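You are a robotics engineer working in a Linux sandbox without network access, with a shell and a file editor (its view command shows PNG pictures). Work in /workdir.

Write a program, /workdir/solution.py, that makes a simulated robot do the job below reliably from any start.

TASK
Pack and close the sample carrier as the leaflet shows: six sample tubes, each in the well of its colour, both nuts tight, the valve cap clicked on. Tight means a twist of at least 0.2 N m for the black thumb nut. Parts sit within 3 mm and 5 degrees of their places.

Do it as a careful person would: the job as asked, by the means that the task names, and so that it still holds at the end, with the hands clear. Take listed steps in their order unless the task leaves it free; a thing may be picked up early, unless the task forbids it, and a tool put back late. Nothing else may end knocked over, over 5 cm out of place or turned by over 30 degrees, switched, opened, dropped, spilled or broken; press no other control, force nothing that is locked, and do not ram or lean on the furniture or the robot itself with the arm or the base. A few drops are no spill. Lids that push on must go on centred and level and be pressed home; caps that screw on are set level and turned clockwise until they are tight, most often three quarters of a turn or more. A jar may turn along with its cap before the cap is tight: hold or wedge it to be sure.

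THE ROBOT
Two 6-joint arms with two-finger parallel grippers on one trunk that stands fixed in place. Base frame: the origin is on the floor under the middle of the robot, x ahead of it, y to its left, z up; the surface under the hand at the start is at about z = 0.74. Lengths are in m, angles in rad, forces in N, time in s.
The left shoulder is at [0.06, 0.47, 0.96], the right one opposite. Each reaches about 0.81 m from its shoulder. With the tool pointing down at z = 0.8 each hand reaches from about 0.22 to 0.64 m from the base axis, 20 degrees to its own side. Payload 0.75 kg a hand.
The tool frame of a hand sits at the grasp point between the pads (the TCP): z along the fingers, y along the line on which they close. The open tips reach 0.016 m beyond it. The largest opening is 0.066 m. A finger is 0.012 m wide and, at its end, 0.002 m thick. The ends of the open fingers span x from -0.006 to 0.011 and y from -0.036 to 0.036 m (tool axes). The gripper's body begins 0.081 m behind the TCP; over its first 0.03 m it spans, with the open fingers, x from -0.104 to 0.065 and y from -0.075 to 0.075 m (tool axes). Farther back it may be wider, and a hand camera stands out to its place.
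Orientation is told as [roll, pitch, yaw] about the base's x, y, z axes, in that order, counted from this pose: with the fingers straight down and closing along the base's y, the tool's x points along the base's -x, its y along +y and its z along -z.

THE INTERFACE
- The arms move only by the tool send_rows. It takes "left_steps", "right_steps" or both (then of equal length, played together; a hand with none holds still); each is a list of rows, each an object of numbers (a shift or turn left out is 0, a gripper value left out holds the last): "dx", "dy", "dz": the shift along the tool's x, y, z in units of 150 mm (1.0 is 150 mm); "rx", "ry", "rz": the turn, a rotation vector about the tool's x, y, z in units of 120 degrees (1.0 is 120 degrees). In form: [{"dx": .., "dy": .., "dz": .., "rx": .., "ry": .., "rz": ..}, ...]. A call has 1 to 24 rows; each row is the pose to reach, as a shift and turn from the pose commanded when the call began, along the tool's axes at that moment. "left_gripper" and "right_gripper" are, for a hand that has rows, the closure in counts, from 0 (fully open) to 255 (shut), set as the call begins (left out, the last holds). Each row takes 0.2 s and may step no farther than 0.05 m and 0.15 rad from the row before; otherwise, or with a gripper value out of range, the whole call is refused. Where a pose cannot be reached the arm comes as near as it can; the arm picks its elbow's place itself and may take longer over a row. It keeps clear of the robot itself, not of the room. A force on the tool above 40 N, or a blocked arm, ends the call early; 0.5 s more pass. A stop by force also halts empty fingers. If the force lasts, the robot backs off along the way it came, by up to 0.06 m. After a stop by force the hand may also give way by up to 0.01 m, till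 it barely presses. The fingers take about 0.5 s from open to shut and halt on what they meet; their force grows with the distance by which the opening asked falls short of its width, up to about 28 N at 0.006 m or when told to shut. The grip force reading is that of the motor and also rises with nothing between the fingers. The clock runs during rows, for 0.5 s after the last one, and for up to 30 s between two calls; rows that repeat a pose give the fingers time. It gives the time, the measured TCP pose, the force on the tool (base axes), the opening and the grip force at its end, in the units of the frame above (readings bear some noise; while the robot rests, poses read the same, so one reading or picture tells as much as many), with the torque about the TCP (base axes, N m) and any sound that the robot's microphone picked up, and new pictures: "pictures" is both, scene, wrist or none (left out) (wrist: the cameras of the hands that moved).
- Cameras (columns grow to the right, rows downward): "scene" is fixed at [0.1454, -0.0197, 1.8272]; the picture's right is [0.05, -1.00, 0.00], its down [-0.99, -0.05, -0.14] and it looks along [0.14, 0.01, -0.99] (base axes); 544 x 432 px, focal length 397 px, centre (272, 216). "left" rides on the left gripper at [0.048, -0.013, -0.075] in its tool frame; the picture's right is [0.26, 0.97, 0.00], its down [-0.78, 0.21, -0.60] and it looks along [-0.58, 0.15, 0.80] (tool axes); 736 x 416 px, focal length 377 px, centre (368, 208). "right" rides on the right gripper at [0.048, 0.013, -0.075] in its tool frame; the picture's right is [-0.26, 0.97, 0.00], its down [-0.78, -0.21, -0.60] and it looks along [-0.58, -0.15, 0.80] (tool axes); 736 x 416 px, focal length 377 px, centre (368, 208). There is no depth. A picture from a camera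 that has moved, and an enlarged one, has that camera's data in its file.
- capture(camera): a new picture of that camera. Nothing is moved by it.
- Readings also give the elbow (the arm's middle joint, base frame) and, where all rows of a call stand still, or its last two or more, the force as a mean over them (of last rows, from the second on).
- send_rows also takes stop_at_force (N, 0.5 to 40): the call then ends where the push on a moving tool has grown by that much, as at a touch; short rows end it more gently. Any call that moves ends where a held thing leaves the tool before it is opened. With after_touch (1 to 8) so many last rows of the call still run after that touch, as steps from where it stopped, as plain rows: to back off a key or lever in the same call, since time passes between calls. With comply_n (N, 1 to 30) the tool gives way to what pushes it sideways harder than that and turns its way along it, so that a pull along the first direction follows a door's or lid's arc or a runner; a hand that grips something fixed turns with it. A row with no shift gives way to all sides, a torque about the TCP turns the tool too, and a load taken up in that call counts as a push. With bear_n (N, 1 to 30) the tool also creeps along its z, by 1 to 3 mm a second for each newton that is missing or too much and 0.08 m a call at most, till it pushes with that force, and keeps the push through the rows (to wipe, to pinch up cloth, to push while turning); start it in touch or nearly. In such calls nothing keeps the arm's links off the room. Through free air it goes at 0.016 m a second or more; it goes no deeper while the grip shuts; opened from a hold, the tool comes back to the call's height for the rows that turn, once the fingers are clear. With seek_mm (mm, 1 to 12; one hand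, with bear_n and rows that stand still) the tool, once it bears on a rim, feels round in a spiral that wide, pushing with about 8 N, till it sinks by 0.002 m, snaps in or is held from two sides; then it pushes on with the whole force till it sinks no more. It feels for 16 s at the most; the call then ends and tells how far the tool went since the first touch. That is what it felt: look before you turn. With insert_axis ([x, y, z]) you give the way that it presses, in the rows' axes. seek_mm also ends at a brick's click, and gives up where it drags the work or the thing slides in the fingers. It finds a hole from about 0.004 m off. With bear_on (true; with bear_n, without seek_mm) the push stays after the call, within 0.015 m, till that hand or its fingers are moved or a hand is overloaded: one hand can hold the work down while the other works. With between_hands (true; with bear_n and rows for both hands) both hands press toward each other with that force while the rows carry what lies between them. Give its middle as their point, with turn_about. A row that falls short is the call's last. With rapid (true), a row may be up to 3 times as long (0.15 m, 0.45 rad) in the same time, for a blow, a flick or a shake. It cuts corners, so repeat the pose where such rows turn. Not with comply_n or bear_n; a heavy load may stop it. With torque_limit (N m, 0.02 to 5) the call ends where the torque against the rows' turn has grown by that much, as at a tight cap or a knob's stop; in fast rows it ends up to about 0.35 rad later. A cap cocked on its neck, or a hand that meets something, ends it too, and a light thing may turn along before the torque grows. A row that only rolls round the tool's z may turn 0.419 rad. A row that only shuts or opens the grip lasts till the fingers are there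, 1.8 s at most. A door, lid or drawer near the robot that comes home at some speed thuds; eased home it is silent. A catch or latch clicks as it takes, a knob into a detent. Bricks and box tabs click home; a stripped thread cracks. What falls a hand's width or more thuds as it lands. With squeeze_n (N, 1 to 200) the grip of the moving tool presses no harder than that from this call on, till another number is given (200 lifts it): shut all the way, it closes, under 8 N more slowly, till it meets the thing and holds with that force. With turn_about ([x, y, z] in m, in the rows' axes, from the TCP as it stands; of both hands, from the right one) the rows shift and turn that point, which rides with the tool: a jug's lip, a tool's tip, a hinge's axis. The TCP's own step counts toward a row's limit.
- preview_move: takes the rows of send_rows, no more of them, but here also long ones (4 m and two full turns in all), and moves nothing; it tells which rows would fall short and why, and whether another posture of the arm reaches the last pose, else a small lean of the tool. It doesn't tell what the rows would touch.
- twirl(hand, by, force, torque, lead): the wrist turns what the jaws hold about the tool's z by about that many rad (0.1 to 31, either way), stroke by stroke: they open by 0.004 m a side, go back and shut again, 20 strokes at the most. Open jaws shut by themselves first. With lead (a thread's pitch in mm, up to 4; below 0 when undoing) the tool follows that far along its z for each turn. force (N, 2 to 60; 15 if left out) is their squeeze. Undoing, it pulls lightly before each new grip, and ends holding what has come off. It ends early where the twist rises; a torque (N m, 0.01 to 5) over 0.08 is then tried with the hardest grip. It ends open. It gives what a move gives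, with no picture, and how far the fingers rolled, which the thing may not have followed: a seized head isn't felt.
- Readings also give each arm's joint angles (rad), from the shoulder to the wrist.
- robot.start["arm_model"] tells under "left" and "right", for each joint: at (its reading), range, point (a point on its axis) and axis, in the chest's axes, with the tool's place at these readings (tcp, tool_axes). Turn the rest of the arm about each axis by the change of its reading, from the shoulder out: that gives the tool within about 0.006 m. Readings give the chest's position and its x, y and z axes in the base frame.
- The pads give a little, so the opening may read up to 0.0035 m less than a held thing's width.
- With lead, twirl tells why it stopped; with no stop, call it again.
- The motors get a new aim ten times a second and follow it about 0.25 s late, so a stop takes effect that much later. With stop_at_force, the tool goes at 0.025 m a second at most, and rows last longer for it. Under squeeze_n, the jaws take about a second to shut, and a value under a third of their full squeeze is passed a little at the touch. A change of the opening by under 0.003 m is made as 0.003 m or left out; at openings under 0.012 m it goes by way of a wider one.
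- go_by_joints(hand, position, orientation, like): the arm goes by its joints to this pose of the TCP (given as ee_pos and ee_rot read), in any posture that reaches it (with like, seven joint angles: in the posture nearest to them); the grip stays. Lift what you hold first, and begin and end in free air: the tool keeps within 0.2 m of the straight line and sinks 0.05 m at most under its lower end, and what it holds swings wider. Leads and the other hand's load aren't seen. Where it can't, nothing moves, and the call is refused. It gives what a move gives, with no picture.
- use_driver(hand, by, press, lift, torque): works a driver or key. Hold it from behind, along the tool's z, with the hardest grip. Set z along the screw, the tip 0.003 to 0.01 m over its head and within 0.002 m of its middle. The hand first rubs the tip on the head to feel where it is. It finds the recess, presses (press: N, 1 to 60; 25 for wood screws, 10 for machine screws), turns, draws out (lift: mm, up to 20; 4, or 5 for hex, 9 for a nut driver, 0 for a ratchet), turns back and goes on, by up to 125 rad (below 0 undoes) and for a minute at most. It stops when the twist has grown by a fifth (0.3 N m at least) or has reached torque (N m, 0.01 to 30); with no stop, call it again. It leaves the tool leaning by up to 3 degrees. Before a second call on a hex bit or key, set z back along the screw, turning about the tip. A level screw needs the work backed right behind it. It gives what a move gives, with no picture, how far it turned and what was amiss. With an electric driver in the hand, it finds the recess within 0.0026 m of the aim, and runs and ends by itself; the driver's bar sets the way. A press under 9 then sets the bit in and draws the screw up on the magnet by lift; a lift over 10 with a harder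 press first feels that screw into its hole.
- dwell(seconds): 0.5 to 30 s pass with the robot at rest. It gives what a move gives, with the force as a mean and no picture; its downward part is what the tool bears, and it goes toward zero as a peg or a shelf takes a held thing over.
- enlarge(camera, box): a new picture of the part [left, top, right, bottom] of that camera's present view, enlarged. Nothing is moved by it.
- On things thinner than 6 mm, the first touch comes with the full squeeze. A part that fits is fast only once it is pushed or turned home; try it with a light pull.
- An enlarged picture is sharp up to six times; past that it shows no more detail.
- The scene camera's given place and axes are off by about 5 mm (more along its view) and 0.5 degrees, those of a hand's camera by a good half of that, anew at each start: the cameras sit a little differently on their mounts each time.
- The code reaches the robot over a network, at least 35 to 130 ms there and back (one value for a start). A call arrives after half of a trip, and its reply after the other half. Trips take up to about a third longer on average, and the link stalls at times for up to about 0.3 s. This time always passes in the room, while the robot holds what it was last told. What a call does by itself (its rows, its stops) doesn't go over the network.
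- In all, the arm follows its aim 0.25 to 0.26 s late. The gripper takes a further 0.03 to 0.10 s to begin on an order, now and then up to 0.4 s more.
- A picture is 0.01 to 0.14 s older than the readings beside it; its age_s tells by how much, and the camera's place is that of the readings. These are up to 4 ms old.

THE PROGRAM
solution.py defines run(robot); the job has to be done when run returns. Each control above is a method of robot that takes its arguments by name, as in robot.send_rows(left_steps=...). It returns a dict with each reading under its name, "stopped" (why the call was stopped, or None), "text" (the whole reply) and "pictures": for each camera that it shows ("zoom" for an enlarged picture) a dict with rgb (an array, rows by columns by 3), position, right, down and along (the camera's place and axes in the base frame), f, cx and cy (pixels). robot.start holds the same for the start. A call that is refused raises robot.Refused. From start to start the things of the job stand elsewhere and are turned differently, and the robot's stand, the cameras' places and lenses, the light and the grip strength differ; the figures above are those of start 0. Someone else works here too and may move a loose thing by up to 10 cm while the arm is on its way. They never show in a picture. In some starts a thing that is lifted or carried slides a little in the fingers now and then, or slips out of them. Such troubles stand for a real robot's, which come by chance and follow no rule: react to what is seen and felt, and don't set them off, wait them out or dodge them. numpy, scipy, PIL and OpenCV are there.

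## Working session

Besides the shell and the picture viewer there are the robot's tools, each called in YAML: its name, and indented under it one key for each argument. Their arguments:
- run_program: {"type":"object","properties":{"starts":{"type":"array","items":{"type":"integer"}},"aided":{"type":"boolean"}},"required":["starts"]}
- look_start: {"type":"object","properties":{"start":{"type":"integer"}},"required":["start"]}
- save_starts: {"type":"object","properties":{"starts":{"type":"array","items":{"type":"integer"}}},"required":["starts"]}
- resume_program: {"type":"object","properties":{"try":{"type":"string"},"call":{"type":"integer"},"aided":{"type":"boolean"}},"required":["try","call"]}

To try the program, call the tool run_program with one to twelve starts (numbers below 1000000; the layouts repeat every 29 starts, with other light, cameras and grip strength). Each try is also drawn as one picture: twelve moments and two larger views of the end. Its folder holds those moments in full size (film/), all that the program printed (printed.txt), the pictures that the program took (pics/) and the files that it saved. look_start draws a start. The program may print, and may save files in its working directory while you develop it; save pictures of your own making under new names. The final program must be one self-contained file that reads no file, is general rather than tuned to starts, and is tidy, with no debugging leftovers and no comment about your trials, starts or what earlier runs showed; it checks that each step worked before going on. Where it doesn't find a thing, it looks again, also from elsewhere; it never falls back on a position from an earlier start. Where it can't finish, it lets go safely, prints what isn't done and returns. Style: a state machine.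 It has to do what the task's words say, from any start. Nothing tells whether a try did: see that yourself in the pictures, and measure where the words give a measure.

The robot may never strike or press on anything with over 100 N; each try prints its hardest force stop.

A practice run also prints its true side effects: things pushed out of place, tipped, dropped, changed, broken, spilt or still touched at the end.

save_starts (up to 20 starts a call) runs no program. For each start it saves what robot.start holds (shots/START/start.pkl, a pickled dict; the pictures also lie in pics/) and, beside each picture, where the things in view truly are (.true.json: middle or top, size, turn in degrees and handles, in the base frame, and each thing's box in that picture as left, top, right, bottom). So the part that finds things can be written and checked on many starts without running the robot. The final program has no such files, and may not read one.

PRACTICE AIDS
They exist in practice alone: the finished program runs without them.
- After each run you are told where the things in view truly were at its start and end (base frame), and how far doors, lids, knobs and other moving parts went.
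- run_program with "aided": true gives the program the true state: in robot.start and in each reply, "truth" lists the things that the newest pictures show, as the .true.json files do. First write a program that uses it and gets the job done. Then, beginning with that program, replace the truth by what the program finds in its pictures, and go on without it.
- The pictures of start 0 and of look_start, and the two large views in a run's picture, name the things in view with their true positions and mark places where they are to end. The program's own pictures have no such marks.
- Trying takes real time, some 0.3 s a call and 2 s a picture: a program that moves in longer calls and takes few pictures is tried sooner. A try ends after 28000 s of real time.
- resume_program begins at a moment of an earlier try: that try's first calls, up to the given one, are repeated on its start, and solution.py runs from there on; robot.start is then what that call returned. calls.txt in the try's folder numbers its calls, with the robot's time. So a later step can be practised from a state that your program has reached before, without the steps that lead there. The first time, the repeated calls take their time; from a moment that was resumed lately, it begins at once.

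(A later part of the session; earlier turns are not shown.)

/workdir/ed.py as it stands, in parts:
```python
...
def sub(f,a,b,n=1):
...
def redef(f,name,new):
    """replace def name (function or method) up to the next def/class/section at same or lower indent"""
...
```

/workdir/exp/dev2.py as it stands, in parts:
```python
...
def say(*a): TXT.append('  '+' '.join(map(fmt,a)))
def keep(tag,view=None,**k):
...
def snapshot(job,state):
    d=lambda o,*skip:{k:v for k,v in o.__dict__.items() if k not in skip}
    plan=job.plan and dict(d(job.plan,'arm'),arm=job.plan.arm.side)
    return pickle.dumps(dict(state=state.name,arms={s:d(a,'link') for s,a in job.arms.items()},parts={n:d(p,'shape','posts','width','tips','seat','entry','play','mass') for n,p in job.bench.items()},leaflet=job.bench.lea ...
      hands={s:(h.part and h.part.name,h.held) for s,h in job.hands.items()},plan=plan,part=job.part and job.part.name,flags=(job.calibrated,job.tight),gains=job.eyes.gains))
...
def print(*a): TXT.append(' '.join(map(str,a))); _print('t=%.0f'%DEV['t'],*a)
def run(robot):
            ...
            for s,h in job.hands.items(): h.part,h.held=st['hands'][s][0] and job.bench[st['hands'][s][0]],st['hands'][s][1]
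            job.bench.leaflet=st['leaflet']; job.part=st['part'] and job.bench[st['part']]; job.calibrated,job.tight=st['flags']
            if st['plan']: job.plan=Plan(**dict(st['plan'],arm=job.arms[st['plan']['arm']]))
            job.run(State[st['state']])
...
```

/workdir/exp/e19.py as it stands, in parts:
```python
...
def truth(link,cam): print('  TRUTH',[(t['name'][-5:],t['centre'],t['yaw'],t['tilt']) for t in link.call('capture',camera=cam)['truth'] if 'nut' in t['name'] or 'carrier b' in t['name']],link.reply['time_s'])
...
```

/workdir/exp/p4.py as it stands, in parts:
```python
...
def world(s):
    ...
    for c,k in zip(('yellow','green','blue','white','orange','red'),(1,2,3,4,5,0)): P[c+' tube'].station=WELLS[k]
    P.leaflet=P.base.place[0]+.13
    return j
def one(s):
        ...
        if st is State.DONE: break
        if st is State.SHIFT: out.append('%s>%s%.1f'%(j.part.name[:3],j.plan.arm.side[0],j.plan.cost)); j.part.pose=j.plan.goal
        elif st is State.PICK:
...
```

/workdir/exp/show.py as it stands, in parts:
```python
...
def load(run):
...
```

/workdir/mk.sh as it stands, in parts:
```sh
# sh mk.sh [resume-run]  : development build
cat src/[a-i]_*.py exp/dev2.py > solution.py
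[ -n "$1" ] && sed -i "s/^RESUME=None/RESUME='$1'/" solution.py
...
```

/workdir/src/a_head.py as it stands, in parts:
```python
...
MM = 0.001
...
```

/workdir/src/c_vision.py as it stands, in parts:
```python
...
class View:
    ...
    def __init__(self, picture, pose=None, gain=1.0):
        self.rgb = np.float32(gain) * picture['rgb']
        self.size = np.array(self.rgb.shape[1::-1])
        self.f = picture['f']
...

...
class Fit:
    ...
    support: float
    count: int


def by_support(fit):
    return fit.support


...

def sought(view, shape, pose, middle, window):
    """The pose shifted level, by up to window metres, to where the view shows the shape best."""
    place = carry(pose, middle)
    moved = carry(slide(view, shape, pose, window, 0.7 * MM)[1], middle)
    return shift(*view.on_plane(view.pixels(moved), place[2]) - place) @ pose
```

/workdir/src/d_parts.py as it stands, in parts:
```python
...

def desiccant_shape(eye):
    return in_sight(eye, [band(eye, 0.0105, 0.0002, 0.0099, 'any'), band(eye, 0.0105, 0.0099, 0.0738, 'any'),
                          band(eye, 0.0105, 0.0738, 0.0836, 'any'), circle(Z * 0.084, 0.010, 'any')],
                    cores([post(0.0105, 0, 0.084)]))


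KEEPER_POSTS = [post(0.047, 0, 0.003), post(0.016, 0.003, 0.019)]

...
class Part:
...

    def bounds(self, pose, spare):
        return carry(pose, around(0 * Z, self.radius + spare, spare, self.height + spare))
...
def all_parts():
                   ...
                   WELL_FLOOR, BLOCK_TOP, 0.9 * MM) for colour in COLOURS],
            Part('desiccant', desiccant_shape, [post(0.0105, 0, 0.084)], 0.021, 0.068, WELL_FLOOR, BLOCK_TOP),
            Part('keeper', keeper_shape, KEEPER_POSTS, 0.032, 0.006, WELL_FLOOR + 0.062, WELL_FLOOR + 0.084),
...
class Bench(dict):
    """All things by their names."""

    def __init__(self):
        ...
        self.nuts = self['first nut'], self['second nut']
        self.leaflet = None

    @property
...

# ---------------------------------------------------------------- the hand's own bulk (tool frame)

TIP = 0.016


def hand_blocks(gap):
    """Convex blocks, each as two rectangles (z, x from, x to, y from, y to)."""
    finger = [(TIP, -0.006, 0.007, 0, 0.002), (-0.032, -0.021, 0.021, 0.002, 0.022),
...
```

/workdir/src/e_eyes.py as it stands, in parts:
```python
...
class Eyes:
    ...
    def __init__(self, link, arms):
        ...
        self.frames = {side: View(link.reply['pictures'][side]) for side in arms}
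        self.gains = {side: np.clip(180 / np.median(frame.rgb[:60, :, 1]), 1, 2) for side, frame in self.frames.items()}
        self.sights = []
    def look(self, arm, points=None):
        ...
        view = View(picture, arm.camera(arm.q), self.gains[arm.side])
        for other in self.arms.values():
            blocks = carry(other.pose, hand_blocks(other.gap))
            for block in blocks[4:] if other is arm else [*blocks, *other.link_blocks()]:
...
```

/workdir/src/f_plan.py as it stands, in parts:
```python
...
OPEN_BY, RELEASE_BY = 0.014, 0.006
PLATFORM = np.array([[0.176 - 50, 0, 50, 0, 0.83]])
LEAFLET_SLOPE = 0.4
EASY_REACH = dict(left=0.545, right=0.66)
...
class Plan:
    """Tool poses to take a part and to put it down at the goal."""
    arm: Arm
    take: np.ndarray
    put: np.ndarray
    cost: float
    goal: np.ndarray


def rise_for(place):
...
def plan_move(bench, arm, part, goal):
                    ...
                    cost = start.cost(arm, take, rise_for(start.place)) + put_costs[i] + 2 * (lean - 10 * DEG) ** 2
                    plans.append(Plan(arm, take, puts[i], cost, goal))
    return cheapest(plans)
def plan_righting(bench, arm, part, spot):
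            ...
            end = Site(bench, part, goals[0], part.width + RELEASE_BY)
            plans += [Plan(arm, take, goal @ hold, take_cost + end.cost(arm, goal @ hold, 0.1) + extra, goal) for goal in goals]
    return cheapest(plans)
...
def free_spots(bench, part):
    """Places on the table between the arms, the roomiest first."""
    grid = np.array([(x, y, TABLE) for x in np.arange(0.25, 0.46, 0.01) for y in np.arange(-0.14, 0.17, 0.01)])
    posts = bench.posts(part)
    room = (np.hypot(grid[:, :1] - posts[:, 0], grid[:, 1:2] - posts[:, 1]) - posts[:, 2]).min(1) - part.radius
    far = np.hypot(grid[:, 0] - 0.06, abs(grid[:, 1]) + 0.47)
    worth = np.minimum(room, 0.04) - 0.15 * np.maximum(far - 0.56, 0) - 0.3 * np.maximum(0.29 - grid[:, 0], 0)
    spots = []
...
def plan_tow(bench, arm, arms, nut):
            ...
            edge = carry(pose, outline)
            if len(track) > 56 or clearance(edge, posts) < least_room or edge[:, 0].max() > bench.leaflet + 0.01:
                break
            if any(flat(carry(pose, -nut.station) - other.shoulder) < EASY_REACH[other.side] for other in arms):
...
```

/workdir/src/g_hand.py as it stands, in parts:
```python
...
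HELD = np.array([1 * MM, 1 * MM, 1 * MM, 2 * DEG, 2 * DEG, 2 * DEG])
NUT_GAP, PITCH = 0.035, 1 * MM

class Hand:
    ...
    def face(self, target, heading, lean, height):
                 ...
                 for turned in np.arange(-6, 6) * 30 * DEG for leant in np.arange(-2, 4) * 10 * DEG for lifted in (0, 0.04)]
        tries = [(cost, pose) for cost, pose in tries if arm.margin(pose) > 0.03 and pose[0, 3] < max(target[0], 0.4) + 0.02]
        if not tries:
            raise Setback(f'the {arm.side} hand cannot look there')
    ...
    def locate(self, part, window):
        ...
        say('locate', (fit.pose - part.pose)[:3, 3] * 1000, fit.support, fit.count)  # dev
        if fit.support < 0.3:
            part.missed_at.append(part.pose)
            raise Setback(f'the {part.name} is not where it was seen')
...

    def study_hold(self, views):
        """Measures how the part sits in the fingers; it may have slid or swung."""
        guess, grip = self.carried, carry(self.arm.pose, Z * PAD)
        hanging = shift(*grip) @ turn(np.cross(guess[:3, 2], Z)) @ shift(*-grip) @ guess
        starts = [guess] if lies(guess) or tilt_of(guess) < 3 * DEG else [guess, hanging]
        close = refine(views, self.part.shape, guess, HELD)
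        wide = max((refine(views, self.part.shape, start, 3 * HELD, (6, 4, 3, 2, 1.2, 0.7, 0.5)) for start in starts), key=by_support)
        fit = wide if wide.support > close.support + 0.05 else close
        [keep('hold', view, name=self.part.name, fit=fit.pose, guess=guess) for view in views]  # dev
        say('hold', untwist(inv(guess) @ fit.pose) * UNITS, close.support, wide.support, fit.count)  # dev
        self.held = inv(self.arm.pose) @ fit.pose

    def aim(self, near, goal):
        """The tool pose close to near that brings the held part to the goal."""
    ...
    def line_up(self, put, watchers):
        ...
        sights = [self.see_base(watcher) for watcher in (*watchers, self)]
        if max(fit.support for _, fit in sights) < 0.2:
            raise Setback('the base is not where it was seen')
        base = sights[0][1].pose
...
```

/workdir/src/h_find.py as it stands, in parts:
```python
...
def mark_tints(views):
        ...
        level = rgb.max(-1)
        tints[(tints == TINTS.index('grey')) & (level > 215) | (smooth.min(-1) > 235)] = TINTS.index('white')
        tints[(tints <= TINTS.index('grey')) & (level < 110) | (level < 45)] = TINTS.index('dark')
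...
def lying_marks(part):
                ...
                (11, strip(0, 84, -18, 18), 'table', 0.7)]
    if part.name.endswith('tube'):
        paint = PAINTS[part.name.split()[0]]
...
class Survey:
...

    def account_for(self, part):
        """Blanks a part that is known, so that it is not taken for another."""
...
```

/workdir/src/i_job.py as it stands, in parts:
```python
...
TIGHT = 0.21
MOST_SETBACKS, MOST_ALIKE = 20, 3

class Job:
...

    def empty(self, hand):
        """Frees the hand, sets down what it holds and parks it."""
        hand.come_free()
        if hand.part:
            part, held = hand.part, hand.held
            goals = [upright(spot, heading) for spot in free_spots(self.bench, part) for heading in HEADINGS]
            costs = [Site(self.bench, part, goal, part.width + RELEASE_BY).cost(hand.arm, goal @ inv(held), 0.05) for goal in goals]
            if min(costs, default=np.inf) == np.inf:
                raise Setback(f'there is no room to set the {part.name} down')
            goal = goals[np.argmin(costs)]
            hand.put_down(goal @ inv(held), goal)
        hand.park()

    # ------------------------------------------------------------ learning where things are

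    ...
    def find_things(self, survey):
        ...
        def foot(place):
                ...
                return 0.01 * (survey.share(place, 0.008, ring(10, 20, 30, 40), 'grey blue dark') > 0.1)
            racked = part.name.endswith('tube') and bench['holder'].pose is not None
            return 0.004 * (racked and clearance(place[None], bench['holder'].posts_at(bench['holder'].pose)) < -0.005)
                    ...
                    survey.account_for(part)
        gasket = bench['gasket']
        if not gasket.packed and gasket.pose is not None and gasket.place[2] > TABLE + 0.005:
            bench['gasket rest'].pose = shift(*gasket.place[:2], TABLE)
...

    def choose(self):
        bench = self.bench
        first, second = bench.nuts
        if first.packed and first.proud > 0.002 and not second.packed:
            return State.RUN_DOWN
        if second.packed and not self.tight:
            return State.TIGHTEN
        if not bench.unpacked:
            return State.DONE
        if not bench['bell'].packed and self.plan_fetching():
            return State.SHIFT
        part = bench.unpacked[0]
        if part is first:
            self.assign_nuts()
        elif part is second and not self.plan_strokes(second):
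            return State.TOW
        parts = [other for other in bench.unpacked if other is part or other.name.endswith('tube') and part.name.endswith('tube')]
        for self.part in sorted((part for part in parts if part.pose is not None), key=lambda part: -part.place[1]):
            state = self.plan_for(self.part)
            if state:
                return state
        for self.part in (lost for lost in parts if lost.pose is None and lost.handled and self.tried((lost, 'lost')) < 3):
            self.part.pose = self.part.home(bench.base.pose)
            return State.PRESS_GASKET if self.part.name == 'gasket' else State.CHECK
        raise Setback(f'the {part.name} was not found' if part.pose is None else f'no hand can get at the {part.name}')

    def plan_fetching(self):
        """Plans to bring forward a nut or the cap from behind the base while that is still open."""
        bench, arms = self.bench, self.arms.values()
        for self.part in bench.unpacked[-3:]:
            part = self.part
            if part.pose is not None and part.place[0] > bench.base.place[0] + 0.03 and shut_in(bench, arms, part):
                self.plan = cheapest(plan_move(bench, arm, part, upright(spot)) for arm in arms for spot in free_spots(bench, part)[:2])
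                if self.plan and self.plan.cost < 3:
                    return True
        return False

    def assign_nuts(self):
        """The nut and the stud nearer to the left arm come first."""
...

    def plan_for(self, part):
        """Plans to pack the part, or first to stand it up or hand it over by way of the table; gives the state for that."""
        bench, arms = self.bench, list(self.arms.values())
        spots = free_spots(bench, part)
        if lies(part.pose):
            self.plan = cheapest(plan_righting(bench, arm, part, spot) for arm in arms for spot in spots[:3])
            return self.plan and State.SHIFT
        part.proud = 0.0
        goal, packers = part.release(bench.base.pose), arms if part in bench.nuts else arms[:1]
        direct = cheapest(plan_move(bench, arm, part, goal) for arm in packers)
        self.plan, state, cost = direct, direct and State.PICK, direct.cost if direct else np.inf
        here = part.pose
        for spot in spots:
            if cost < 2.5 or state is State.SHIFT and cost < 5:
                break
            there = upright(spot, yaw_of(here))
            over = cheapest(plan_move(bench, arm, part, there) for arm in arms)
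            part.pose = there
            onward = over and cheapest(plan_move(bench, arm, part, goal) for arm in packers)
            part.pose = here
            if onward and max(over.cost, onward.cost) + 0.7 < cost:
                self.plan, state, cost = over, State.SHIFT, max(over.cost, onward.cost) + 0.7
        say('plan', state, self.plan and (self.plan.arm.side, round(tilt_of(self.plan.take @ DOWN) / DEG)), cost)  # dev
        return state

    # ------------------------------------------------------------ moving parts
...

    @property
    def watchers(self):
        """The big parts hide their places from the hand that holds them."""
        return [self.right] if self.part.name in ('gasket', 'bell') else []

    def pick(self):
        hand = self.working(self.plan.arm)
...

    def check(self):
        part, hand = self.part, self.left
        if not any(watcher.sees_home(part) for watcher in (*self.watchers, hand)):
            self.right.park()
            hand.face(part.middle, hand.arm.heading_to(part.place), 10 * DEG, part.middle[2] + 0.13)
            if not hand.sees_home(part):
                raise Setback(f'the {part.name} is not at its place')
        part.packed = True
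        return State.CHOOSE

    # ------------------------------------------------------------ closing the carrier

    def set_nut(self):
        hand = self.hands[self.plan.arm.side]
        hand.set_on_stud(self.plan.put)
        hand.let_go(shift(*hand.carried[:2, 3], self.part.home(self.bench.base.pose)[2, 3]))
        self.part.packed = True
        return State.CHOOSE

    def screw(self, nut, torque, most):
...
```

```bash
cd /workdir; cp -r src src_c6; python3 - <<'E'
from ed import *
# vision: gain kept, pivot for priors
sub('c',"        self.rgb = np.float32(gain) * picture['rgb']\n","        self.gain, self.rgb = gain, np.float32(gain) * picture['rgb']\n")
redef('c','refine','''
def refine(views, shape, guess, slack, reaches=(2, 1.2, 0.7, 0.5), pivot=0 * Z):
    """The pose near the guess that lays the shape's edges on those in the views.

    slack: how far the guess may be off along and about the shape's own axes at the pivot; reaches are in mm.
    """
    at_pivot = np.eye(6)
    at_pivot[:3, 3:] = np.cross(np.eye(3), pivot).T
    pose, prior = guess, at_pivot.T @ np.diag(1 / np.square(slack)) @ at_pivot
    for reach in reaches:
        matches = [(view, *match(view, shape, pose, reach * MM)) for view in views]
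        for _ in range(3):
            information, pull = np.zeros((6, 6)), -prior @ untwist(inv(guess) @ pose)
            agreeing = total = 0
            for view, points, targets, normals, weights, span in matches:
                seen = inv(view.pose) @ pose
                local = carry(seen, points)
                slope = local[:, :2] / local[:, 2:]
                miss = ((targets - view.centre - view.f * slope) * normals).sum(1)
                push = np.c_[normals, -(normals * slope).sum(1)] * view.f / local[:, 2:] @ seen[:3, :3]
                lever = np.c_[push, np.cross(points, push)]
                trust = weights / (1 + (miss / max(0.5, span / 4)) ** 2)
                information += lever.T @ (lever * trust[:, None])
                pull += lever.T @ (trust * miss)
                agreeing += (weights * (abs(miss) < max(1.0, 0.25 * MM * view.scale(pose[:3, 3])))).sum()
                total += len(points)
            pose = pose @ twist(np.linalg.solve(information + prior, pull))
    return Fit(pose, information, agreeing / max(total, 1), total)


def likeliest(fits):
    """The first fit, unless another is clearly better."""
    best = max(fits, key=by_support)
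    return best if best.support > fits[0].support + 0.07 else fits[0]
''')
sub('c',"\n\n\n\ndef sought","\n\n\ndef sought")
sub('e',"np.clip(180 / np.median(frame.rgb[:60, :, 1]), 1, 2)","np.clip(190 / np.percentile(frame.rgb[..., 1], 80), 1, 2)")
sub('h',"(smooth.min(-1) > 235)]","(smooth.min(-1) > 235 * view.gain)]")
redef('d','desiccant_shape','''
def desiccant_shape(eye):
    beads = band(eye, 0.0107, 0.0103, 0.0741, 'any')
    return in_sight(eye, [band(eye, 0.0109, 0.001, 0.0103, 'any'), beads[beads.along[:, 2] > 0.5],
                          band(eye, 0.0109, 0.0741, 0.083, 'any'), circle(Z * 0.084, 0.01005, 'any')],
                    cores([post(0.0107, 0, 0.084), post(0.0109, 0.0741, 0.083)]))
''')
sub('d',"[post(0.0105, 0, 0.084)], 0.021,","[post(0.011, 0, 0.084)], 0.022,")
E
cat > exp/h1.py <<'E'
from show import *
from multiprocessing import Pool
def study(views,shape,guess,grip):
    pivot=carry(inv(guess),grip)
    hanging = shift(*grip) @ turn(np.cross(guess[:3, 2], Z)) @ shift(*-grip) @ guess
    starts=[shift(z=-slid*MM)@guess for slid in(0,3,6)]+[hanging]*int(3*DEG<tilt_of(guess)<60*DEG)
    fits=[refine(views,shape,s,HELD,pivot=pivot) for s in starts]+[refine(views,shape,s,HELD*[2,2,2,3,3,3],(6,4,3,2,1.2,.7,.5),pivot) for s in starts[:2]]
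    return likeliest(fits),fits
def one(r):
    L=load(r); out=[]; snap=None
    for k,e in enumerate(L):
        if e['tag']=='state': snap=pickle.loads(e['snap'])
        if e['tag']=='hold' and L[k+1]['tag']!='hold':
            views=[x['v'] for x in L[k-1:k+1] if x['tag']=='hold']; a=snap['arms'][snap['plan']['arm']]
            tool=e['v'].pose@inv(a['told_lens']@twist(a['errors'][12:])); grip=carry(tool,Z*PAD)
            f,fits=study(views,P[e['name']],e['guess'],grip)
            d=untwist(inv(e['guess'])@f.pose)*UNITS; o=untwist(inv(e['guess'])@e['fit'])*UNITS
            if e['name'] in sys.argv[1].split(',') or abs(d-o)[:5].max()>1: out.append('%s #%d %s old %s new %s %s'%(r,k,e['name'],o[:5],d[:5],[round(float(x.support),2) for x in fits]))
    print('\n'.join(out))
Pool(2).map(one,'145 147 153 174 175 180 181 183 186 193 200'.split())
E
cd exp; time python3 h1.py desiccant | grep .
```

```text
multiprocessing.pool.RemoteTraceback: 
"""
Traceback (most recent call last):
  File "/workdir/exp/h1.py", line 13, in one
    if e['tag']=='hold' and L[k+1]['tag']!='hold':
                            ~^^^^^
IndexError: list index out of range
"""

The above exception was the direct cause of the following exception:

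Traceback (most recent call last):
  File "/workdir/exp/h1.py", line 20, in <module>
    Pool(2).map(one,'145 147 153 174 175 180 181 183 186 193 200'.split())
    ~~~~~~~~~~~^^^^^^^^^^^^^^^^^^^^^^^^^^^^^^^^^^^^^^^^^^^^^^^^^^^^^^^^^^^
IndexError: list index out of range

real	0m4.418s
user	0m7.820s
sys	0m0.552s
```

```bash
cd /workdir/exp; sed -i "s/for k,e in enumerate(L):/for k,e in enumerate(L[:-1]):/" h1.py; time python3 h1.py desiccant | grep .
```

```text
145 #92 gasket old [-1.9 -0.5  1.4  1.2  1.3] new [-4.3  1.6  1.7 -0.  -0.3] [0.31, 0.08, 0.24, 0.92, 0.92]
145 #164 desiccant old [-0.9  1.2  0.3  0.8  0.6] new [ 0.7  2.2 -0.1  1.2 -0. ] [0.9, 0.47, 0.51, 0.92, 0.91]
145 #171 desiccant old [-0.9  0.1 -0.7 -0.1  0.5] new [-0.3 -0.3 -1.3 -0.   0.4] [0.84, 0.63, 0.52, 0.8, 0.81]
147 #125 desiccant old [-1.1 -1.   0.4 -0.7  0.8] new [-0.3 -1.3 -0.3 -0.7  0.7] [0.81, 0.57, 0.49, 0.79, 0.84]
175 #136 desiccant old [-0.4 -0.2 -0.3 -0.   0.4] new [-0.1 -0.6 -0.6 -0.1  0.3] [0.76, 0.6, 0.41, 0.8, 0.83]
186 #135 desiccant old [-1.3 -1.3 -0.7 -0.3  1.1] new [-0.9 -1.4 -0.9 -0.4  0.9] [0.79, 0.59, 0.46, 0.76, 0.75]
186 #137 desiccant old [-0.6  1.8  0.5  1.2  0.2] new [-0.1  1.5 -0.2  1.2  0.2] [0.77, 0.61, 0.51, 0.78, 0.78]
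193 #130 desiccant old [-0.7  0.6 -0.8  0.2  0.3] new [-0.6  0.8 -1.1  0.3  0.4] [0.55, 0.32, 0.39, 0.53, 0.55]
193 #137 desiccant old [ 0.4  0.6 -0.5  0.4 -0.5] new [ 0.5 -0.  -1.2  0.4 -0.6] [0.75, 0.59, 0.51, 0.74, 0.75]
153 #136 desiccant old [-0.9  1.  -0.2  0.8  0.7] new [-0.6  1.1 -0.6  0.8  0.7] [0.73, 0.57, 0.54, 0.7, 0.73]
153 #143 desiccant old [-0.4  1.2 -0.6  0.8  0.3] new [-0.2  0.6 -1.1  0.6  0.3] [0.77, 0.66, 0.59, 0.82, 0.84]
153 #145 desiccant old [ 0.6  2.  -0.1  1.7 -0.4] new [ 0.7  1.9 -0.5  1.9 -0.5] [0.79, 0.66, 0.54, 0.84, 0.86]
153 #170 bell old [ 0.2 -0.6  0.9 -0.1 -0.2] new [-0.  -2.3  1.5 -1.  -0. ] [0.2, 0.16, 0.17, 0.5, 0.21]
174 #128 desiccant old [-0.1  0.7 -0.4  0.2  0.5] new [ 1.2  1.3 -0.8  0.5 -0. ] [0.64, 0.39, 0.33, 0.66, 0.65]
174 #135 desiccant old [ 0.4  0.2 -0.4  0.2 -0.3] new [ 0.3 -0.5 -1.1  0.2 -0.3] [0.81, 0.6, 0.44, 0.77, 0.81]
174 #137 desiccant old [ 0.   1.6  0.   1.2 -0. ] new [ 0.   0.8 -0.8  1.1 -0. ] [0.88, 0.67, 0.53, 0.85, 0.86]
181 #134 desiccant old [ 0.1  0.6 -0.4  0.4 -0.2] new [ 0.5  0.1 -0.9  0.4 -0.2] [0.67, 0.51, 0.5, 0.67, 0.68]
181 #143 keeper old [-1.8  9.1  3.6  4.9 -4.8] new [ 0.2  0.1 -6.2 -0.3 -0.6] [0.13, 0.3, 0.72, 0.12, 0.38]
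181 #145 keeper old [ 1.2 -6.7 -7.6  3.7  3.5] new [-0.9 -0.8 -3.7  6.6  4.8] [0.23, 0.2, 0.3, 0.25, 0.31]
183 #129 desiccant old [-0.3  0.3 -3.1  4.7  6.3] new [ 1.4 -0.4 -0.7  0.2 -0.4] [0.65, 0.4, 0.45, 0.56, 0.61]
200 #138 desiccant old [-0.3  0.8  0.1  0.5  0.1] new [ 1.   1.3 -0.3  0.6 -0.3] [0.74, 0.5, 0.47, 0.72, 0.72]
200 #145 desiccant old [-0.1 -0.5  0.2  0.3  0.2] new [ 0.3 -1.  -0.4  0.5  0.1] [0.83, 0.5, 0.56, 0.82, 0.81]
200 #147 desiccant old [-0.3  2.  -0.2  1.7  0.4] new [ 0.   1.6 -0.6  1.8  0.3] [0.8, 0.58, 0.47, 0.78, 0.81]
real	0m4.289s
user	0m7.690s
sys	0m0.427s
```

```bash
cd /workdir; python3 - <<'E'
from ed import *
# platform
sub('f',"PLATFORM = np.array([[0.176 - 50, 0, 50, 0, 0.83]])\n","")
sub('d',"# ---------------------------------------------------------------- the hand's own bulk (tool frame)\n\nTIP = 0.016\n",
"""# ---------------------------------------------------------------- the robot's own bulk

TIP = 0.016
PLATFORM = np.array([post(50, 0, 0.83, X * (0.176 - 50))])
PLATFORM_CORNERS = np.array([(x, y, z) for x in (-0.2, 0.178) for y in (-0.6, 0.6) for z in (0.81, 0.83)])
""")
sub('d','"""Convex blocks, each as two rectangles','"""Convex blocks in the tool\'s frame, each as two rectangles')
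sub('e',"        for other in self.arms.values():\n            blocks","        view.hide(PLATFORM_CORNERS)\n        for other in self.arms.values():\n            blocks")
sub('g',"""        tries = [(cost, pose) for cost, pose in tries if arm.margin(pose) > 0.03 and pose[0, 3] < max(target[0], 0.4) + 0.02]
""","""        foot = np.array([[target[0] - 0.01, target[1], TABLE + 0.02]])
        tries = [(cost + 4 * crosses(foot, (pose @ arm.lens())[:3, 3], PLATFORM)[0], pose) for cost, pose in tries
                 if arm.margin(pose) > 0.03 and pose[0, 3] < max(target[0], 0.4) + 0.02]
""")
sub('g',"        if fit.support < 0.3:\n            part.missed_at","        if fit.refutes(0.3):\n            part.missed_at")
sub('c',"    count: int\n",'''    count: int

    def refutes(self, support):
        """Whether enough of the shape should have shown, and less than that share of it did."""
        return self.count > 15 and self.support < support
''')
redef('g','study_hold','''
    def study_hold(self, views):
        """Measures how the part sits in the fingers; it may have slid down or swung."""
        shape, guess, grip = self.part.shape, self.carried, carry(self.arm.pose, Z * PAD)
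        pivot, starts = carry(inv(guess), grip), [shift(z=-slid * MM) @ guess for slid in (0, 3, 6, 9)]
        if 3 * DEG < tilt_of(guess) < 60 * DEG:
            starts.insert(1, shift(*grip) @ turn(np.cross(guess[:3, 2], Z)) @ shift(*-grip) @ guess)
        fit = likeliest([refine(views, shape, start, HELD, pivot=pivot) for start in starts]
                        + [refine(views, shape, start, SHAKEN, (6, 4, 3, 2, 1.2, 0.7, 0.5), pivot) for start in starts[:2]])
        [keep('hold', view, name=self.part.name, fit=fit.pose, guess=guess) for view in views]  # dev
        say('hold', untwist(inv(guess) @ fit.pose) * UNITS, fit.support, fit.count)  # dev
        self.held = inv(self.arm.pose) @ fit.pose
''')
sub('g',"NUT_GAP, PITCH","SHAKEN = np.array([2 * MM, 2 * MM, 2 * MM, 6 * DEG, 6 * DEG, 6 * DEG])\nSEATED = np.array([2 * MM, 2 * MM, 2 * MM, 1.5 * DEG, 1.5 * DEG, 1 * DEG])\nNUT_GAP, PITCH")
sub('g',"        if max(fit.support for _, fit in sights) < 0.2:\n","        if sights[0][1].refutes(0.2):\n")
redef('g','seat','''
    def enter(self, tool):
        """Lowers the held part past a rim, rubbing it round there if it is stopped; gives whether it went in."""
        arm, foot = self.arm, self.held[:3, 3]
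        arm.line(tool, pace=0.002)
        say('entering', arm.miss(foot) * 1000)  # dev
        if arm.miss(foot)[2] > 0.003:
            arm.line(*[shift(*spokes(angle) * (0.5 + angle / 12) * MM) @ spun(tool, np.sin(1.5 * angle) * DEG, carry(tool, foot))
                       for angle in np.arange(17) * 45 * DEG], tool)
            say('rubbed', arm.miss(foot) * 1000)  # dev
        return arm.miss(foot)[2] < 0.0035

    def seat(self, put, watchers):
        arm, part, base = self.arm, self.part, self.bench.base
        depth = part.entry - (part.release(base.pose)[2, 3] - TABLE)
        put = self.aim(put, part.release(base.pose))
        self.travel(shift(z=depth + 0.012) @ put)
        for _ in range(5):
            put = self.line_up(put, watchers)
            feet = carry(self.held, STUDS if part.name == 'bell' else [0 * Z])
            arm.settle(shift(z=depth + 0.0025) @ put, feet, part.play)
            if part.name == 'gasket':
                return arm.line(shift(z=-0.004) @ put, pace=0.002)
            if self.enter(shift(z=depth - 0.006) @ put):
                arm.line(shift(z=-0.003) @ put, pace=0.004)
                say('home', arm.miss(self.held[:3, 3]) * 1000)  # dev
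                if arm.miss(self.held[:3, 3])[2] < 0.006:
                    return None
            arm.line(shift(z=depth + 0.012) @ put, pace=0.008)
        raise Setback(f'the {part.name} does not go in')
''')
redef('g','sees_home','''
    def see_packed(self, part):
        """The part's pose as the camera shows it at its place on the base, or stuck above that; None if it does not."""
        home = part.home(self.bench.base.pose)
        view, top = self.look(part.bounds(home, 0.012)), Z * min(part.tips, 0.07)
        shape = flange_shape if part.name == 'bell' else self.bench.shape_among_packed(part)
        starts = [home] + [sought(view, shape, shift(z=rise * MM) @ home, top, 0.008) for rise in (0, 6, 12)]
        fit = likeliest([refine([view], shape, start, SEATED, (3, 2, 1.2, 0.7, 0.5), top * (part.radius < 0.1))
                         for start in starts])
        keep('check', view, name=part.name, fit=fit.pose, guess=home)  # dev
        say('CHECK', untwist(inv(home) @ fit.pose) * UNITS, fit.support, fit.count)  # dev
        return fit.pose if fit.support > 0.33 else None
''')
sub('g',"Z * min(part.tips, 0.07)\n","Z * part.tips * (part.name != 'bell')\n")
sub('g',"""(3, 2, 1.2, 0.7, 0.5), top * (part.radius < 0.1))
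                         for start in starts])""","(3, 2, 1.2, 0.7, 0.5), top) for start in starts])")
sub('d','''    def bounds(self, pose, spare):''','''    def is_home(self, pose, base):
        miss = np.full(3, np.inf) if pose is None else (pose - self.home(base))[:3, 3]
        return flat(miss) < 0.005 and abs(miss[2]) < 0.0033

    def bounds(self, pose, spare):''')
sub('d',"        self.leaflet = None\n","        self.front = self.leaflet = None\n")
sub('d','"""All things by their names."""','"""All things by their names; front and leaflet tell how far ahead the table begins and the leaflet stands."""')

# planning
sub('f','''    """Tool poses to take a part and to put it down at the goal."""
    arm: Arm
''','''    """Tool poses to take a part and to put it down at the goal, which is on the table unless the plan packs it."""
    arm: Arm
    part: Part
''')
sub('f',"    goal: np.ndarray\n","    goal: np.ndarray\n    packs: bool = False\n")
sub('f',"Plan(arm, take, puts[i], cost, goal)","Plan(arm, part, take, puts[i], cost, goal)")
sub('f',"plans += [Plan(arm, take, goal @ hold, take_cost + end.cost(arm, goal @ hold, 0.1) + extra, goal) for goal in goals]",
"plans += [Plan(arm, part, take, goal @ hold, take_cost + end.cost(arm, goal @ hold, 0.1) + extra, goal)\n                      for goal in goals]")
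redef('f','shut_in','''
def cost_in_its_turn(bench, arms, part):
    """How hard it will be to take the part once all that comes before it is packed."""
    later = Bench()
    later.set_base(bench.base.pose)
    later.leaflet = bench.leaflet
    for other in list(bench.values())[:list(bench).index(part.name)]:
        later[other.name].pose = other.home(later.base.pose)
    site = Site(later, part, part.pose, part.width + OPEN_BY)
    return min(site.cost(arm, tool_on(part, part.place, heading, lean), rise_for(part.place)) + 2 * (lean - 10 * DEG) ** 2
               for arm in arms for lean in LEANS for heading in HEADINGS)
''')
sub('f',"""    grid = np.array([(x, y, TABLE) for x in np.arange(0.25, 0.46, 0.01) for y in np.arange(-0.14, 0.17, 0.01)])
""","""    aheads = max(0.25, bench.front + 0.025 + part.radius) + np.arange(21) * 0.01
    grid = np.array([(x, y, TABLE) for x in aheads for y in np.arange(-0.14, 0.17, 0.01)])
""")
sub('f',"0.3 * np.maximum(0.29 - grid[:, 0], 0)","0.3 * np.maximum(aheads[4] - grid[:, 0], 0)")
sub('f',"""            if len(track) > 56 or clearance(edge, posts) < least_room or edge[:, 0].max() > bench.leaflet + 0.01:
""","""            within = bench.front + 0.01 < edge[:, 0].min() and edge[:, 0].max() < bench.leaflet + 0.01
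            if len(track) > 56 or not within or clearance(edge, posts) < least_room:
""")
sub('h','''    def account_for(self, part):''','''    def table_front(self, nearest):
        """How far ahead the table begins: the last rise in brightness all across, short of the nearest thing on it."""
        aheads = np.arange(0.13, nearest + 0.02, 0.004)
        grid, rises = np.stack(np.meshgrid(aheads, np.arange(-0.2, 0.3, 0.01), TABLE), -1)[:, :, 0], []
        for view in self.views:
            pixels = view.pixels(grid)
            level = np.ma.array(np.log(sample(view.cue('bright'), pixels) + 10), mask=~view.shows(pixels))
            rises.append(level[:, 6:] - level[:, :-6])
        edges = aheads[3:-3][np.ma.median(np.ma.concatenate(rises), 0).filled(0) > 0.2]
        return edges[-1] - 0.01 if len(edges) else nearest - 0.01

    def account_for(self, part):''')

# job
sub('i',"""        gasket = bench['gasket']
        if not gasket.packed""","""        if bench.front is None:
            bench.front = survey.table_front(bench.posts()[:, 0].min())
        gasket = bench['gasket']
        if not gasket.packed""")
redef('i','empty','''
    def empty(self, hand):
        """Frees the hand, sets down what it holds (a wide part where it came from) and parks it."""
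        hand.come_free()
        if hand.part:
            part, held = hand.part, hand.held
            goals = [part.pose]
            if part.radius < 0.04:
                goals = [upright(spot, heading) for spot in free_spots(self.bench, part) for heading in HEADINGS]
            costs = [Site(self.bench, part, goal, part.width + RELEASE_BY).cost(hand.arm, goal @ inv(held), 0.05) for goal in goals]
            goal = goals[np.argmin(costs)] if min(costs, default=np.inf) < np.inf else part.pose
            hand.put_down(goal @ inv(held), goal)
        hand.park()
''')
redef('i','choose','''
    def choose(self):
        bench = self.bench
        first, second = bench.nuts
        if first.packed and first.proud > 0.002 and not second.packed:
            return State.RUN_DOWN
        if second.packed and not self.tight:
            return State.TIGHTEN
        if not bench.unpacked:
            return State.DONE
        part = bench.unpacked[0]
        if part is first:
            self.assign_nuts()
        elif part is second and not self.plan_strokes(second):
            return State.TOW
        due = [other for other in bench.unpacked if other is part or other.is_tube and part.is_tube]
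        self.plan = self.plan_fetching(due) or self.plan_next(due)
        say('plan', self.plan and (self.plan.packs, self.plan.arm.side, round(tilt_of(self.plan.take @ DOWN) / DEG), round(self.plan.cost, 1)))  # dev
        if self.plan:
            self.part = self.plan.part
            return State.PICK if self.plan.packs else State.SHIFT
        for self.part in (lost for lost in due if lost.pose is None and lost.handled and self.tried((lost, 'lost')) < 3):
            return State.PRESS_GASKET if self.part.name == 'gasket' else State.CHECK
        raise Setback(f'the {part.name} was not found' if part.pose is None else f'no hand can get at the {part.name}')

    def behind_base(self, part):
        return part.pose is not None and part.place[0] > self.bench.base.place[0] + 0.03

    def plan_next(self, due):
        """An easy plan for one of the parts that are due, those behind the base first; else the least hard one."""
        plans = []
        for part in sorted((part for part in due if part.pose is not None),
                           key=lambda part: (not self.behind_base(part), -part.place[1])):
            plans.append(self.plan_for(part))
            if plans[-1] and plans[-1].cost < 3.5:
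                break
        return cheapest(plans)
''')
redef('i','plan_fetching','''
    def plan_fetching(self, due):
        """A plan to bring forward a later part from behind the base before the packing shuts it in, or None."""
        bench, arms = self.bench, self.arms.values()
        for part in bench.unpacked:
            if part not in due and not part.is_tube and part.radius < 0.04 and self.behind_base(part) and not lies(part.pose):
                later = cost_in_its_turn(bench, arms, part)
                spots = free_spots(bench, part)[:2] if later > 2 else []
                plan = cheapest(plan_move(bench, arm, part, upright(spot)) for arm in arms for spot in spots)
                if plan and plan.cost < max(3, min(later, 6)):
                    return plan
        return None
''')
redef('i','plan_for','''
    def plan_for(self, part):
        """The plan to pack the part, or first to stand it up or hand it over by way of the table; None if there is none."""
        bench, arms = self.bench, list(self.arms.values())
        here, spots = part.pose, free_spots(bench, part)
        if lies(here):
            return cheapest(plan_righting(bench, arm, part, spot) for arm in arms for spot in spots[:3])
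        part.proud = 0.0
        goal, packers = part.release(bench.base.pose), arms if part in bench.nuts else arms[:1]
        best = cheapest(plan_move(bench, arm, part, goal) for arm in packers)
        if best:
            best.packs = True
        for spot in spots:
            if best and best.cost < (2.5 if best.packs else 5):
                break
            there = upright(spot, yaw_of(here))
            over = cheapest(plan_move(bench, arm, part, there) for arm in arms)
            part.pose = there
            onward = over and cheapest(plan_move(bench, arm, part, goal) for arm in packers)
            part.pose = here
            if onward:
                over.cost = max(over.cost, onward.cost) + 0.7
                best = cheapest([best, over])
        return best
''')
redef('i','check','''
    def check(self):
        """Looks whether the part sits at its place; one that is stuck above it is taken up anew."""
        part, hand, base = self.part, self.left, self.bench.base.pose
        pose = None
        if part.pose is not None:
            pose = (*self.watchers, hand)[0].see_packed(part)
        if not part.is_home(pose, base):
            middle = carry(part.home(base), Z * part.height / 2)
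            self.working(hand.arm).face(middle, hand.arm.heading_to(middle), 10 * DEG, middle[2] + 0.13)
            pose = hand.see_packed(part)
        part.packed = part.is_home(pose, base)
        part.pose = part.home(base) if part.packed else pose
        if pose is None:
            raise Setback(f'the {part.name} is not at its place')
        if not part.packed and self.tried(part) > 8:
            raise GiveUp(f'the {part.name} does not stay at its place')
        return State.CHOOSE
''')
sub('d','''    @property
    def place(self):''','''    @property
    def is_tube(self):
        return self.name.endswith('tube')

    @property
    def place(self):''')
sub('h',"    if part.name.endswith('tube'):","    if part.is_tube:")
sub('i',"racked = part.name.endswith('tube') and","racked = part.is_tube and")
sub('i',"MOST_SETBACKS, MOST_ALIKE = 20, 3","MOST_SETBACKS, MOST_ALIKE = 12, 2")
s=open('exp/dev2.py').read()
s=s.replace("dict(d(job.plan,'arm'),arm=job.plan.arm.side)","dict(d(job.plan,'arm','part'),arm=job.plan.arm.side,part=job.plan.part.name)")
s=s.replace("arm=job.arms[st['plan']['arm']]))","arm=job.arms[st['plan']['arm']],part=job.bench[st['plan']['part']]))")
s=s.replace("leaflet=job.bench.leaflet,","leaflet=job.bench.leaflet,front=job.bench.front,").replace("job.bench.leaflet=st['leaflet'];","job.bench.leaflet=st['leaflet']; job.bench.front=st['front'];")
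open('exp/dev2.py','w').write(s)
E
cat > exp/t2.py <<'E'
from t1 import *
from multiprocessing import Pool
def one(run):
    try: views,snap=first_survey(run)
    except Exception as e: return None
    near=min(p['pose'][0,3]-(.056 if n=='gasket' else 0) for n,p in snap['parts'].items() if p['pose'] is not None and n!='gasket rest')
    return int(run[-3:])%29,round(Survey(views).table_front(near),3),round(near,3)
R=[r.split('/')[-1] for r in sorted(glob.glob('/workdir/runs/0[23]*_start1*'))]
out=sorted(x for x in Pool(2).map(one,R) if x); print([(a,float(b),float(c)) for a,b,c in out]); json.dump({a:float(b) for a,b,c in out},open('/workdir/exp/front.json','w'))
E
cd exp; time python3 t2.py
```

```text
[(0, 0.204, 0.255), (0, 0.204, 0.255), (1, 0.196, 0.226), (2, 0.2, 0.246), (5, 0.304, 0.352), (6, 0.172, 0.176), (7, 0.2, 0.246), (7, 0.2, 0.247), (8, 0.196, 0.254), (9, 0.248, 0.294), (12, 0.24, 0.282), (15, 0.304, 0.338), (19, 0.248, 0.307), (20, 0.304, 0.354)]
real	0m7.188s
user	0m11.050s
sys	0m1.255s
```

```bash
cd /workdir/exp; python3 - <<'E'
s=open('p4.py').read()
s=s.replace("P.leaflet=P.base.place[0]+.13\n","P.leaflet=P.base.place[0]+.13; P.front=P.posts()[:,0].min()-.045\n")
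s=s.replace("out.append('%s>%s%.1f'%(j.part.name[:3],j.plan.arm.side[0],j.plan.cost))","out.append('%s>%s%.1f'%(j.part.name[:3],j.plan.arm.side[0],j.plan.cost)+'!'*(not P['gasket'].packed))")
open('p4.py','w').write(s)
E
time python3 p4.py | sort -n
```

```text
0 66s  sec>l1.5! | whi>r1.4 | red>r1.4 | gre:l4.0 | des>r1.6 | kee>r2.5 | st1 l l5 a60 | sec:r1.0 | l l5 a60 | r l14 a59
1 17s ['holder'] gre:l2.6 | blu>r2.3 | whi>r2.9 | ora>r1.3 | red>r1.6 | kee>r1.5 | st1 l l5 a59 | sec:r0.9 | l l5 a59 | r l14 a59
2 19s  yel>r1.2 | ora>r1.3 | gre>r1.3 | st1 l l5 a60 | l l5 a60 | l l5 a59
3 23s ['holder'] red:l3.3 | yel>r1.6 | blu>r1.5 | ora>r1.4 | des>r2.5 | st1 l l5 a59 | l l5 a59 | l l5 a60
4 14s  gre>r2.2 | yel>r1.8 | ora>r1.3 | whi>r1.7 | red>r2.5 | des>r2.9 | kee>r1.6 | st1 l l5 a59 | sec:r1.5 | l l5 a59 | r l14 a60
5 15s  gre>r3.0 | red>r2.7 | yel>r2.3 | blu>r1.6 | des>r4.4 | st1 l l20 a55 | TOW 230 base [-41.9 210.6] 21 | l l5 a60 | l l5 a59
6 35s  ora>r1.7 | blu>r1.2 | whi>r1.2 | red>r1.8 | yel>r1.4 | st1 l l5 a59 | sec>l4.7 | sec:r4.0 | l l5 a59 | l l5 a30
7 15s  gre>r1.7 | yel>r1.2 | whi>r1.6 | st1 l l5 a60 | l l5 a60 | l l5 a55
8 15s  ora>r1.3 | yel>r2.9 | red>r1.8 | blu>r1.6 | des>r1.3 | kee>r1.8 | st1 l l5 a60 | sec:r0.9 | l l5 a60 | r l10 a60
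9 14s ['holder'] red>r2.4 | gre>r1.5 | des>r4.2 | st1 l l5 a60 | TOW 230 base [-150.6   72.8] 48 | l l5 a59 | l l-5 a59
10 11s ['holder'] sec>l0.7! | red>r2.9 | whi>r1.6 | st1 l l5 a60 | l l5 a60 | l l5 a59
11 13s  blu>r1.3 | whi>r2.6 | red>r1.9 | gre>r1.6 | ora>r1.5 | kee>r1.5 | st1 l l5 a60 | sec:r1.9 | l l5 a60 | r l20 a59
12 61s ['holder'] blu>r3.0 | yel>r1.4 | whi>r1.4 | ora>r1.3 | gre:l4.4 | st1 l l5 a60 | sec:l3.5 | l l5 a60 | r l40 a40
13 15s ['blue tube'] ora>r3.1 | red>r1.4 | st1 l l5 a59 | l l5 a59 | l l0 a49
14 62s  gre>r1.2 | des>l2.9 | red>r3.5 | whi>r2.4 | ora>r5.1 | st1 l l5 a60 | l l5 a60 | l l10 a59 | val>r1.5
15 23s ['holder'] whi>r1.5 | ora>r1.5 | des:l4.6 | kee>r1.5 | st1 l l5 a59 | sec:r3.6 | l l5 a59 | r l40 a35
16 17s  sec>l1.1! | blu>r2.5 | yel>r2.9 | whi>r1.8 | ora>r1.7 | st1 l l5 a59 | sec:r1.3 | l l5 a59 | l l0 a49
17 27s  ora>r3.1 | blu>r1.7 | red>r4.9 | kee>r1.5 | st1 l l5 a59 | sec>l2.0 | sec:r1.3 | l l5 a59 | r l20 a55
18 19s  gre>r3.4 | red>r2.4 | whi>r1.4 | st1 l l5 a60 | sec:r1.2 | l l5 a60 | r l14 a60
19 43s  yel>r1.6 | red>r3.2 | blu>r4.6 | des>r1.3 | kee>r1.7 | st1 l l5 a60 | sec:r0.8 | l l5 a60 | r l14 a60 | val>r4.6
20 28s  yel>r1.7 | blu>r1.9 | whi>r1.7 | red>r5.0 | st1 l l5 a59 | NOTOW
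21 12s  red>r2.3 | ora>r1.4 | st1 l l5 a59 | l l5 a59 | l l5 a59
22 16s  val>l1.4! | ora:l3.5 | st1 l l5 a60 | l l5 a60 | l l5 a60
23 16s ['holder'] ora:l3.1 | yel>r1.5 | gre>r1.3 | st1 l l5 a60 | l l5 a60 | l l5 a59
24 16s  blu>r2.8 | gre>r1.3 | red>r1.5 | yel>r1.4 | whi>r1.4 | st1 l l5 a59 | sec:r1.0 | l l5 a59 | r l14 a59
25 19s  blu>r2.9 | gre>r1.2 | red>r1.5 | yel>r1.5 | des>r1.3 | st1 l l5 a60 | sec>l1.4 | sec:r0.6 | l l5 a60 | r l5 a60
26 15s  whi>r3.1 | yel>r1.5 | red>r1.3 | ora>r1.4 | des>r1.4 | st1 l l5 a60 | TOW 155 base [-90.5 108.4] 16 | l l5 a59 | l l10 a49 | val>r1.5
27 13s ['holder'] yel>r2.4 | blu>r3.5 | des>r1.2 | st1 l l5 a59 | l l5 a59 | l l5 a59
28 18s ['holder'] sec>l1.3! | red:l3.5 | whi>r1.7 | ora>r1.4 | des>r1.5 | st1 l l5 a60 | l l5 a60 | l l5 a60
real	5m47.758s
user	11m16.352s
sys	0m0.099s
```

```bash
cd /workdir/exp; cat > p7.py <<'E'
from p4 import *
j=world(15); P=j.bench; d=P['desiccant']; print(P.base.place,yaw_of(P.base.pose)/DEG,d.place*1000,P.leaflet,[ (t['name'],t['centre'],t['size'],t['yaw']) for t in TR['15'] if 'leaf' in t['name'] or 'green' in t['name']])
arms=list(j.arms.values())
print('later',cost_in_its_turn(P,arms,d))
for dx in(0,.009):
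  pose=shift(dx)@d.pose; site=Site(P,d,pose,d.width+OPEN_BY)
  for arm in arms:
    for lean in np.arange(20,70,5)*DEG:
        r=[(min(arm.margin(t),arm.margin(shift(z=.11)@t)),site.room(arm,t)*1000,h/DEG,arm.margin(t)) for h in HEADINGS for t in [tool_on(d,pose[:3,3],h,lean)]]
        b=max(r); print(dx,arm.side,round(lean/DEG),np.round(b,2).tolist(),(arm.joints(tool_on(d,pose[:3,3],b[2]*DEG,lean))*100).round()) if b[3]>-.1 else 0
E
python3 p7.py; python3 - <<'E'
import json
T=json.load(open('/workdir/truth.json'))
for s in('20','5','9','26'): print(s,[(t['name'][:9],[int(x*1000) for x in t['centre'][:2]],t['yaw']) for t in T[s] if any(k in t['name'] for k in('base','holder','purple','nut','cap','leaf','gasket'))])
E
```

```text
[0.6 0.1 0.7] -90.0 [684.  63. 740.] 0.68 [('green sample tube', [0.677, 0.141, 0.771], [0.027, 0.027, 0.062], 17.0)]
later 3.5160695016775088
0 left 50 [0.01, 27.9, 330.0, 0.03] [-59. 112.  74.  13.  41. -17.]
0 left 55 [0.06, 22.36, 320.0, 0.06] [-54. 109.  85. -49.  28.  56.]
0 left 60 [0.05, 24.97, 340.0, 0.05] [ -65.  110.   89.  114.   29. -128.]
0 left 65 [-0.01, 16.28, 350.0, -0.01] [ -71.  116.   83.  141.   49. -164.]
0.009 left 50 [-0.13, 27.23, 330.0, -0.02] [-58. 117.  64.  11.  46. -13.]
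0.009 left 55 [0.03, 23.34, 330.0, 0.03] [-59. 112.  78.  19.  28. -21.]
0.009 left 60 [0.02, 24.54, 340.0, 0.02] [ -64.  113.   82.  102.   30. -115.]
0.009 left 65 [-0.0, 14.29, 310.0, -0.0] [ -47.  115.   84. -144.   36.  161.]
20 [('carrier b', [568, 112], 179.0), ('gasket ri', [418, 432], -107.0), ('black thu', [541, 261], -49.0), ('black thu', [405, 304], -31.0), ('valve cap', [371, 254], -58.0), ('purple sa', [559, -131], -61.0), ('sample ho', [585, -65], -90.0)]
5 [('carrier b', [605, 187], -102.0), ('gasket ri', [405, 483], -81.0), ('black thu', [470, 324], -93.0), ('black thu', [370, 375], 145.0), ('valve cap', [475, 182], 139.0), ('purple sa', [559, -131], -61.0), ('sample ho', [585, -65], -90.0)]
9 [('carrier b', [588, 157], -89.0), ('gasket ri', [438, 472], -100.0), ('black thu', [469, 356], -101.0), ('black thu', [317, 245], -101.0), ('valve cap', [530, 330], 85.0), ('gasket re', [438, 472], -100.0), ('purple sa', [509, -131], -61.0)]
26 [('carrier b', [551, 142], 108.0), ('gasket ri', [425, 399], -98.0), ('black thu', [350, 255], 97.0), ('black thu', [351, 28], 62.0), ('valve cap', [407, -181], -156.0), ('purple sa', [477, -173], -69.0), ('sample ho', [511, -111], -98.0)]
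```

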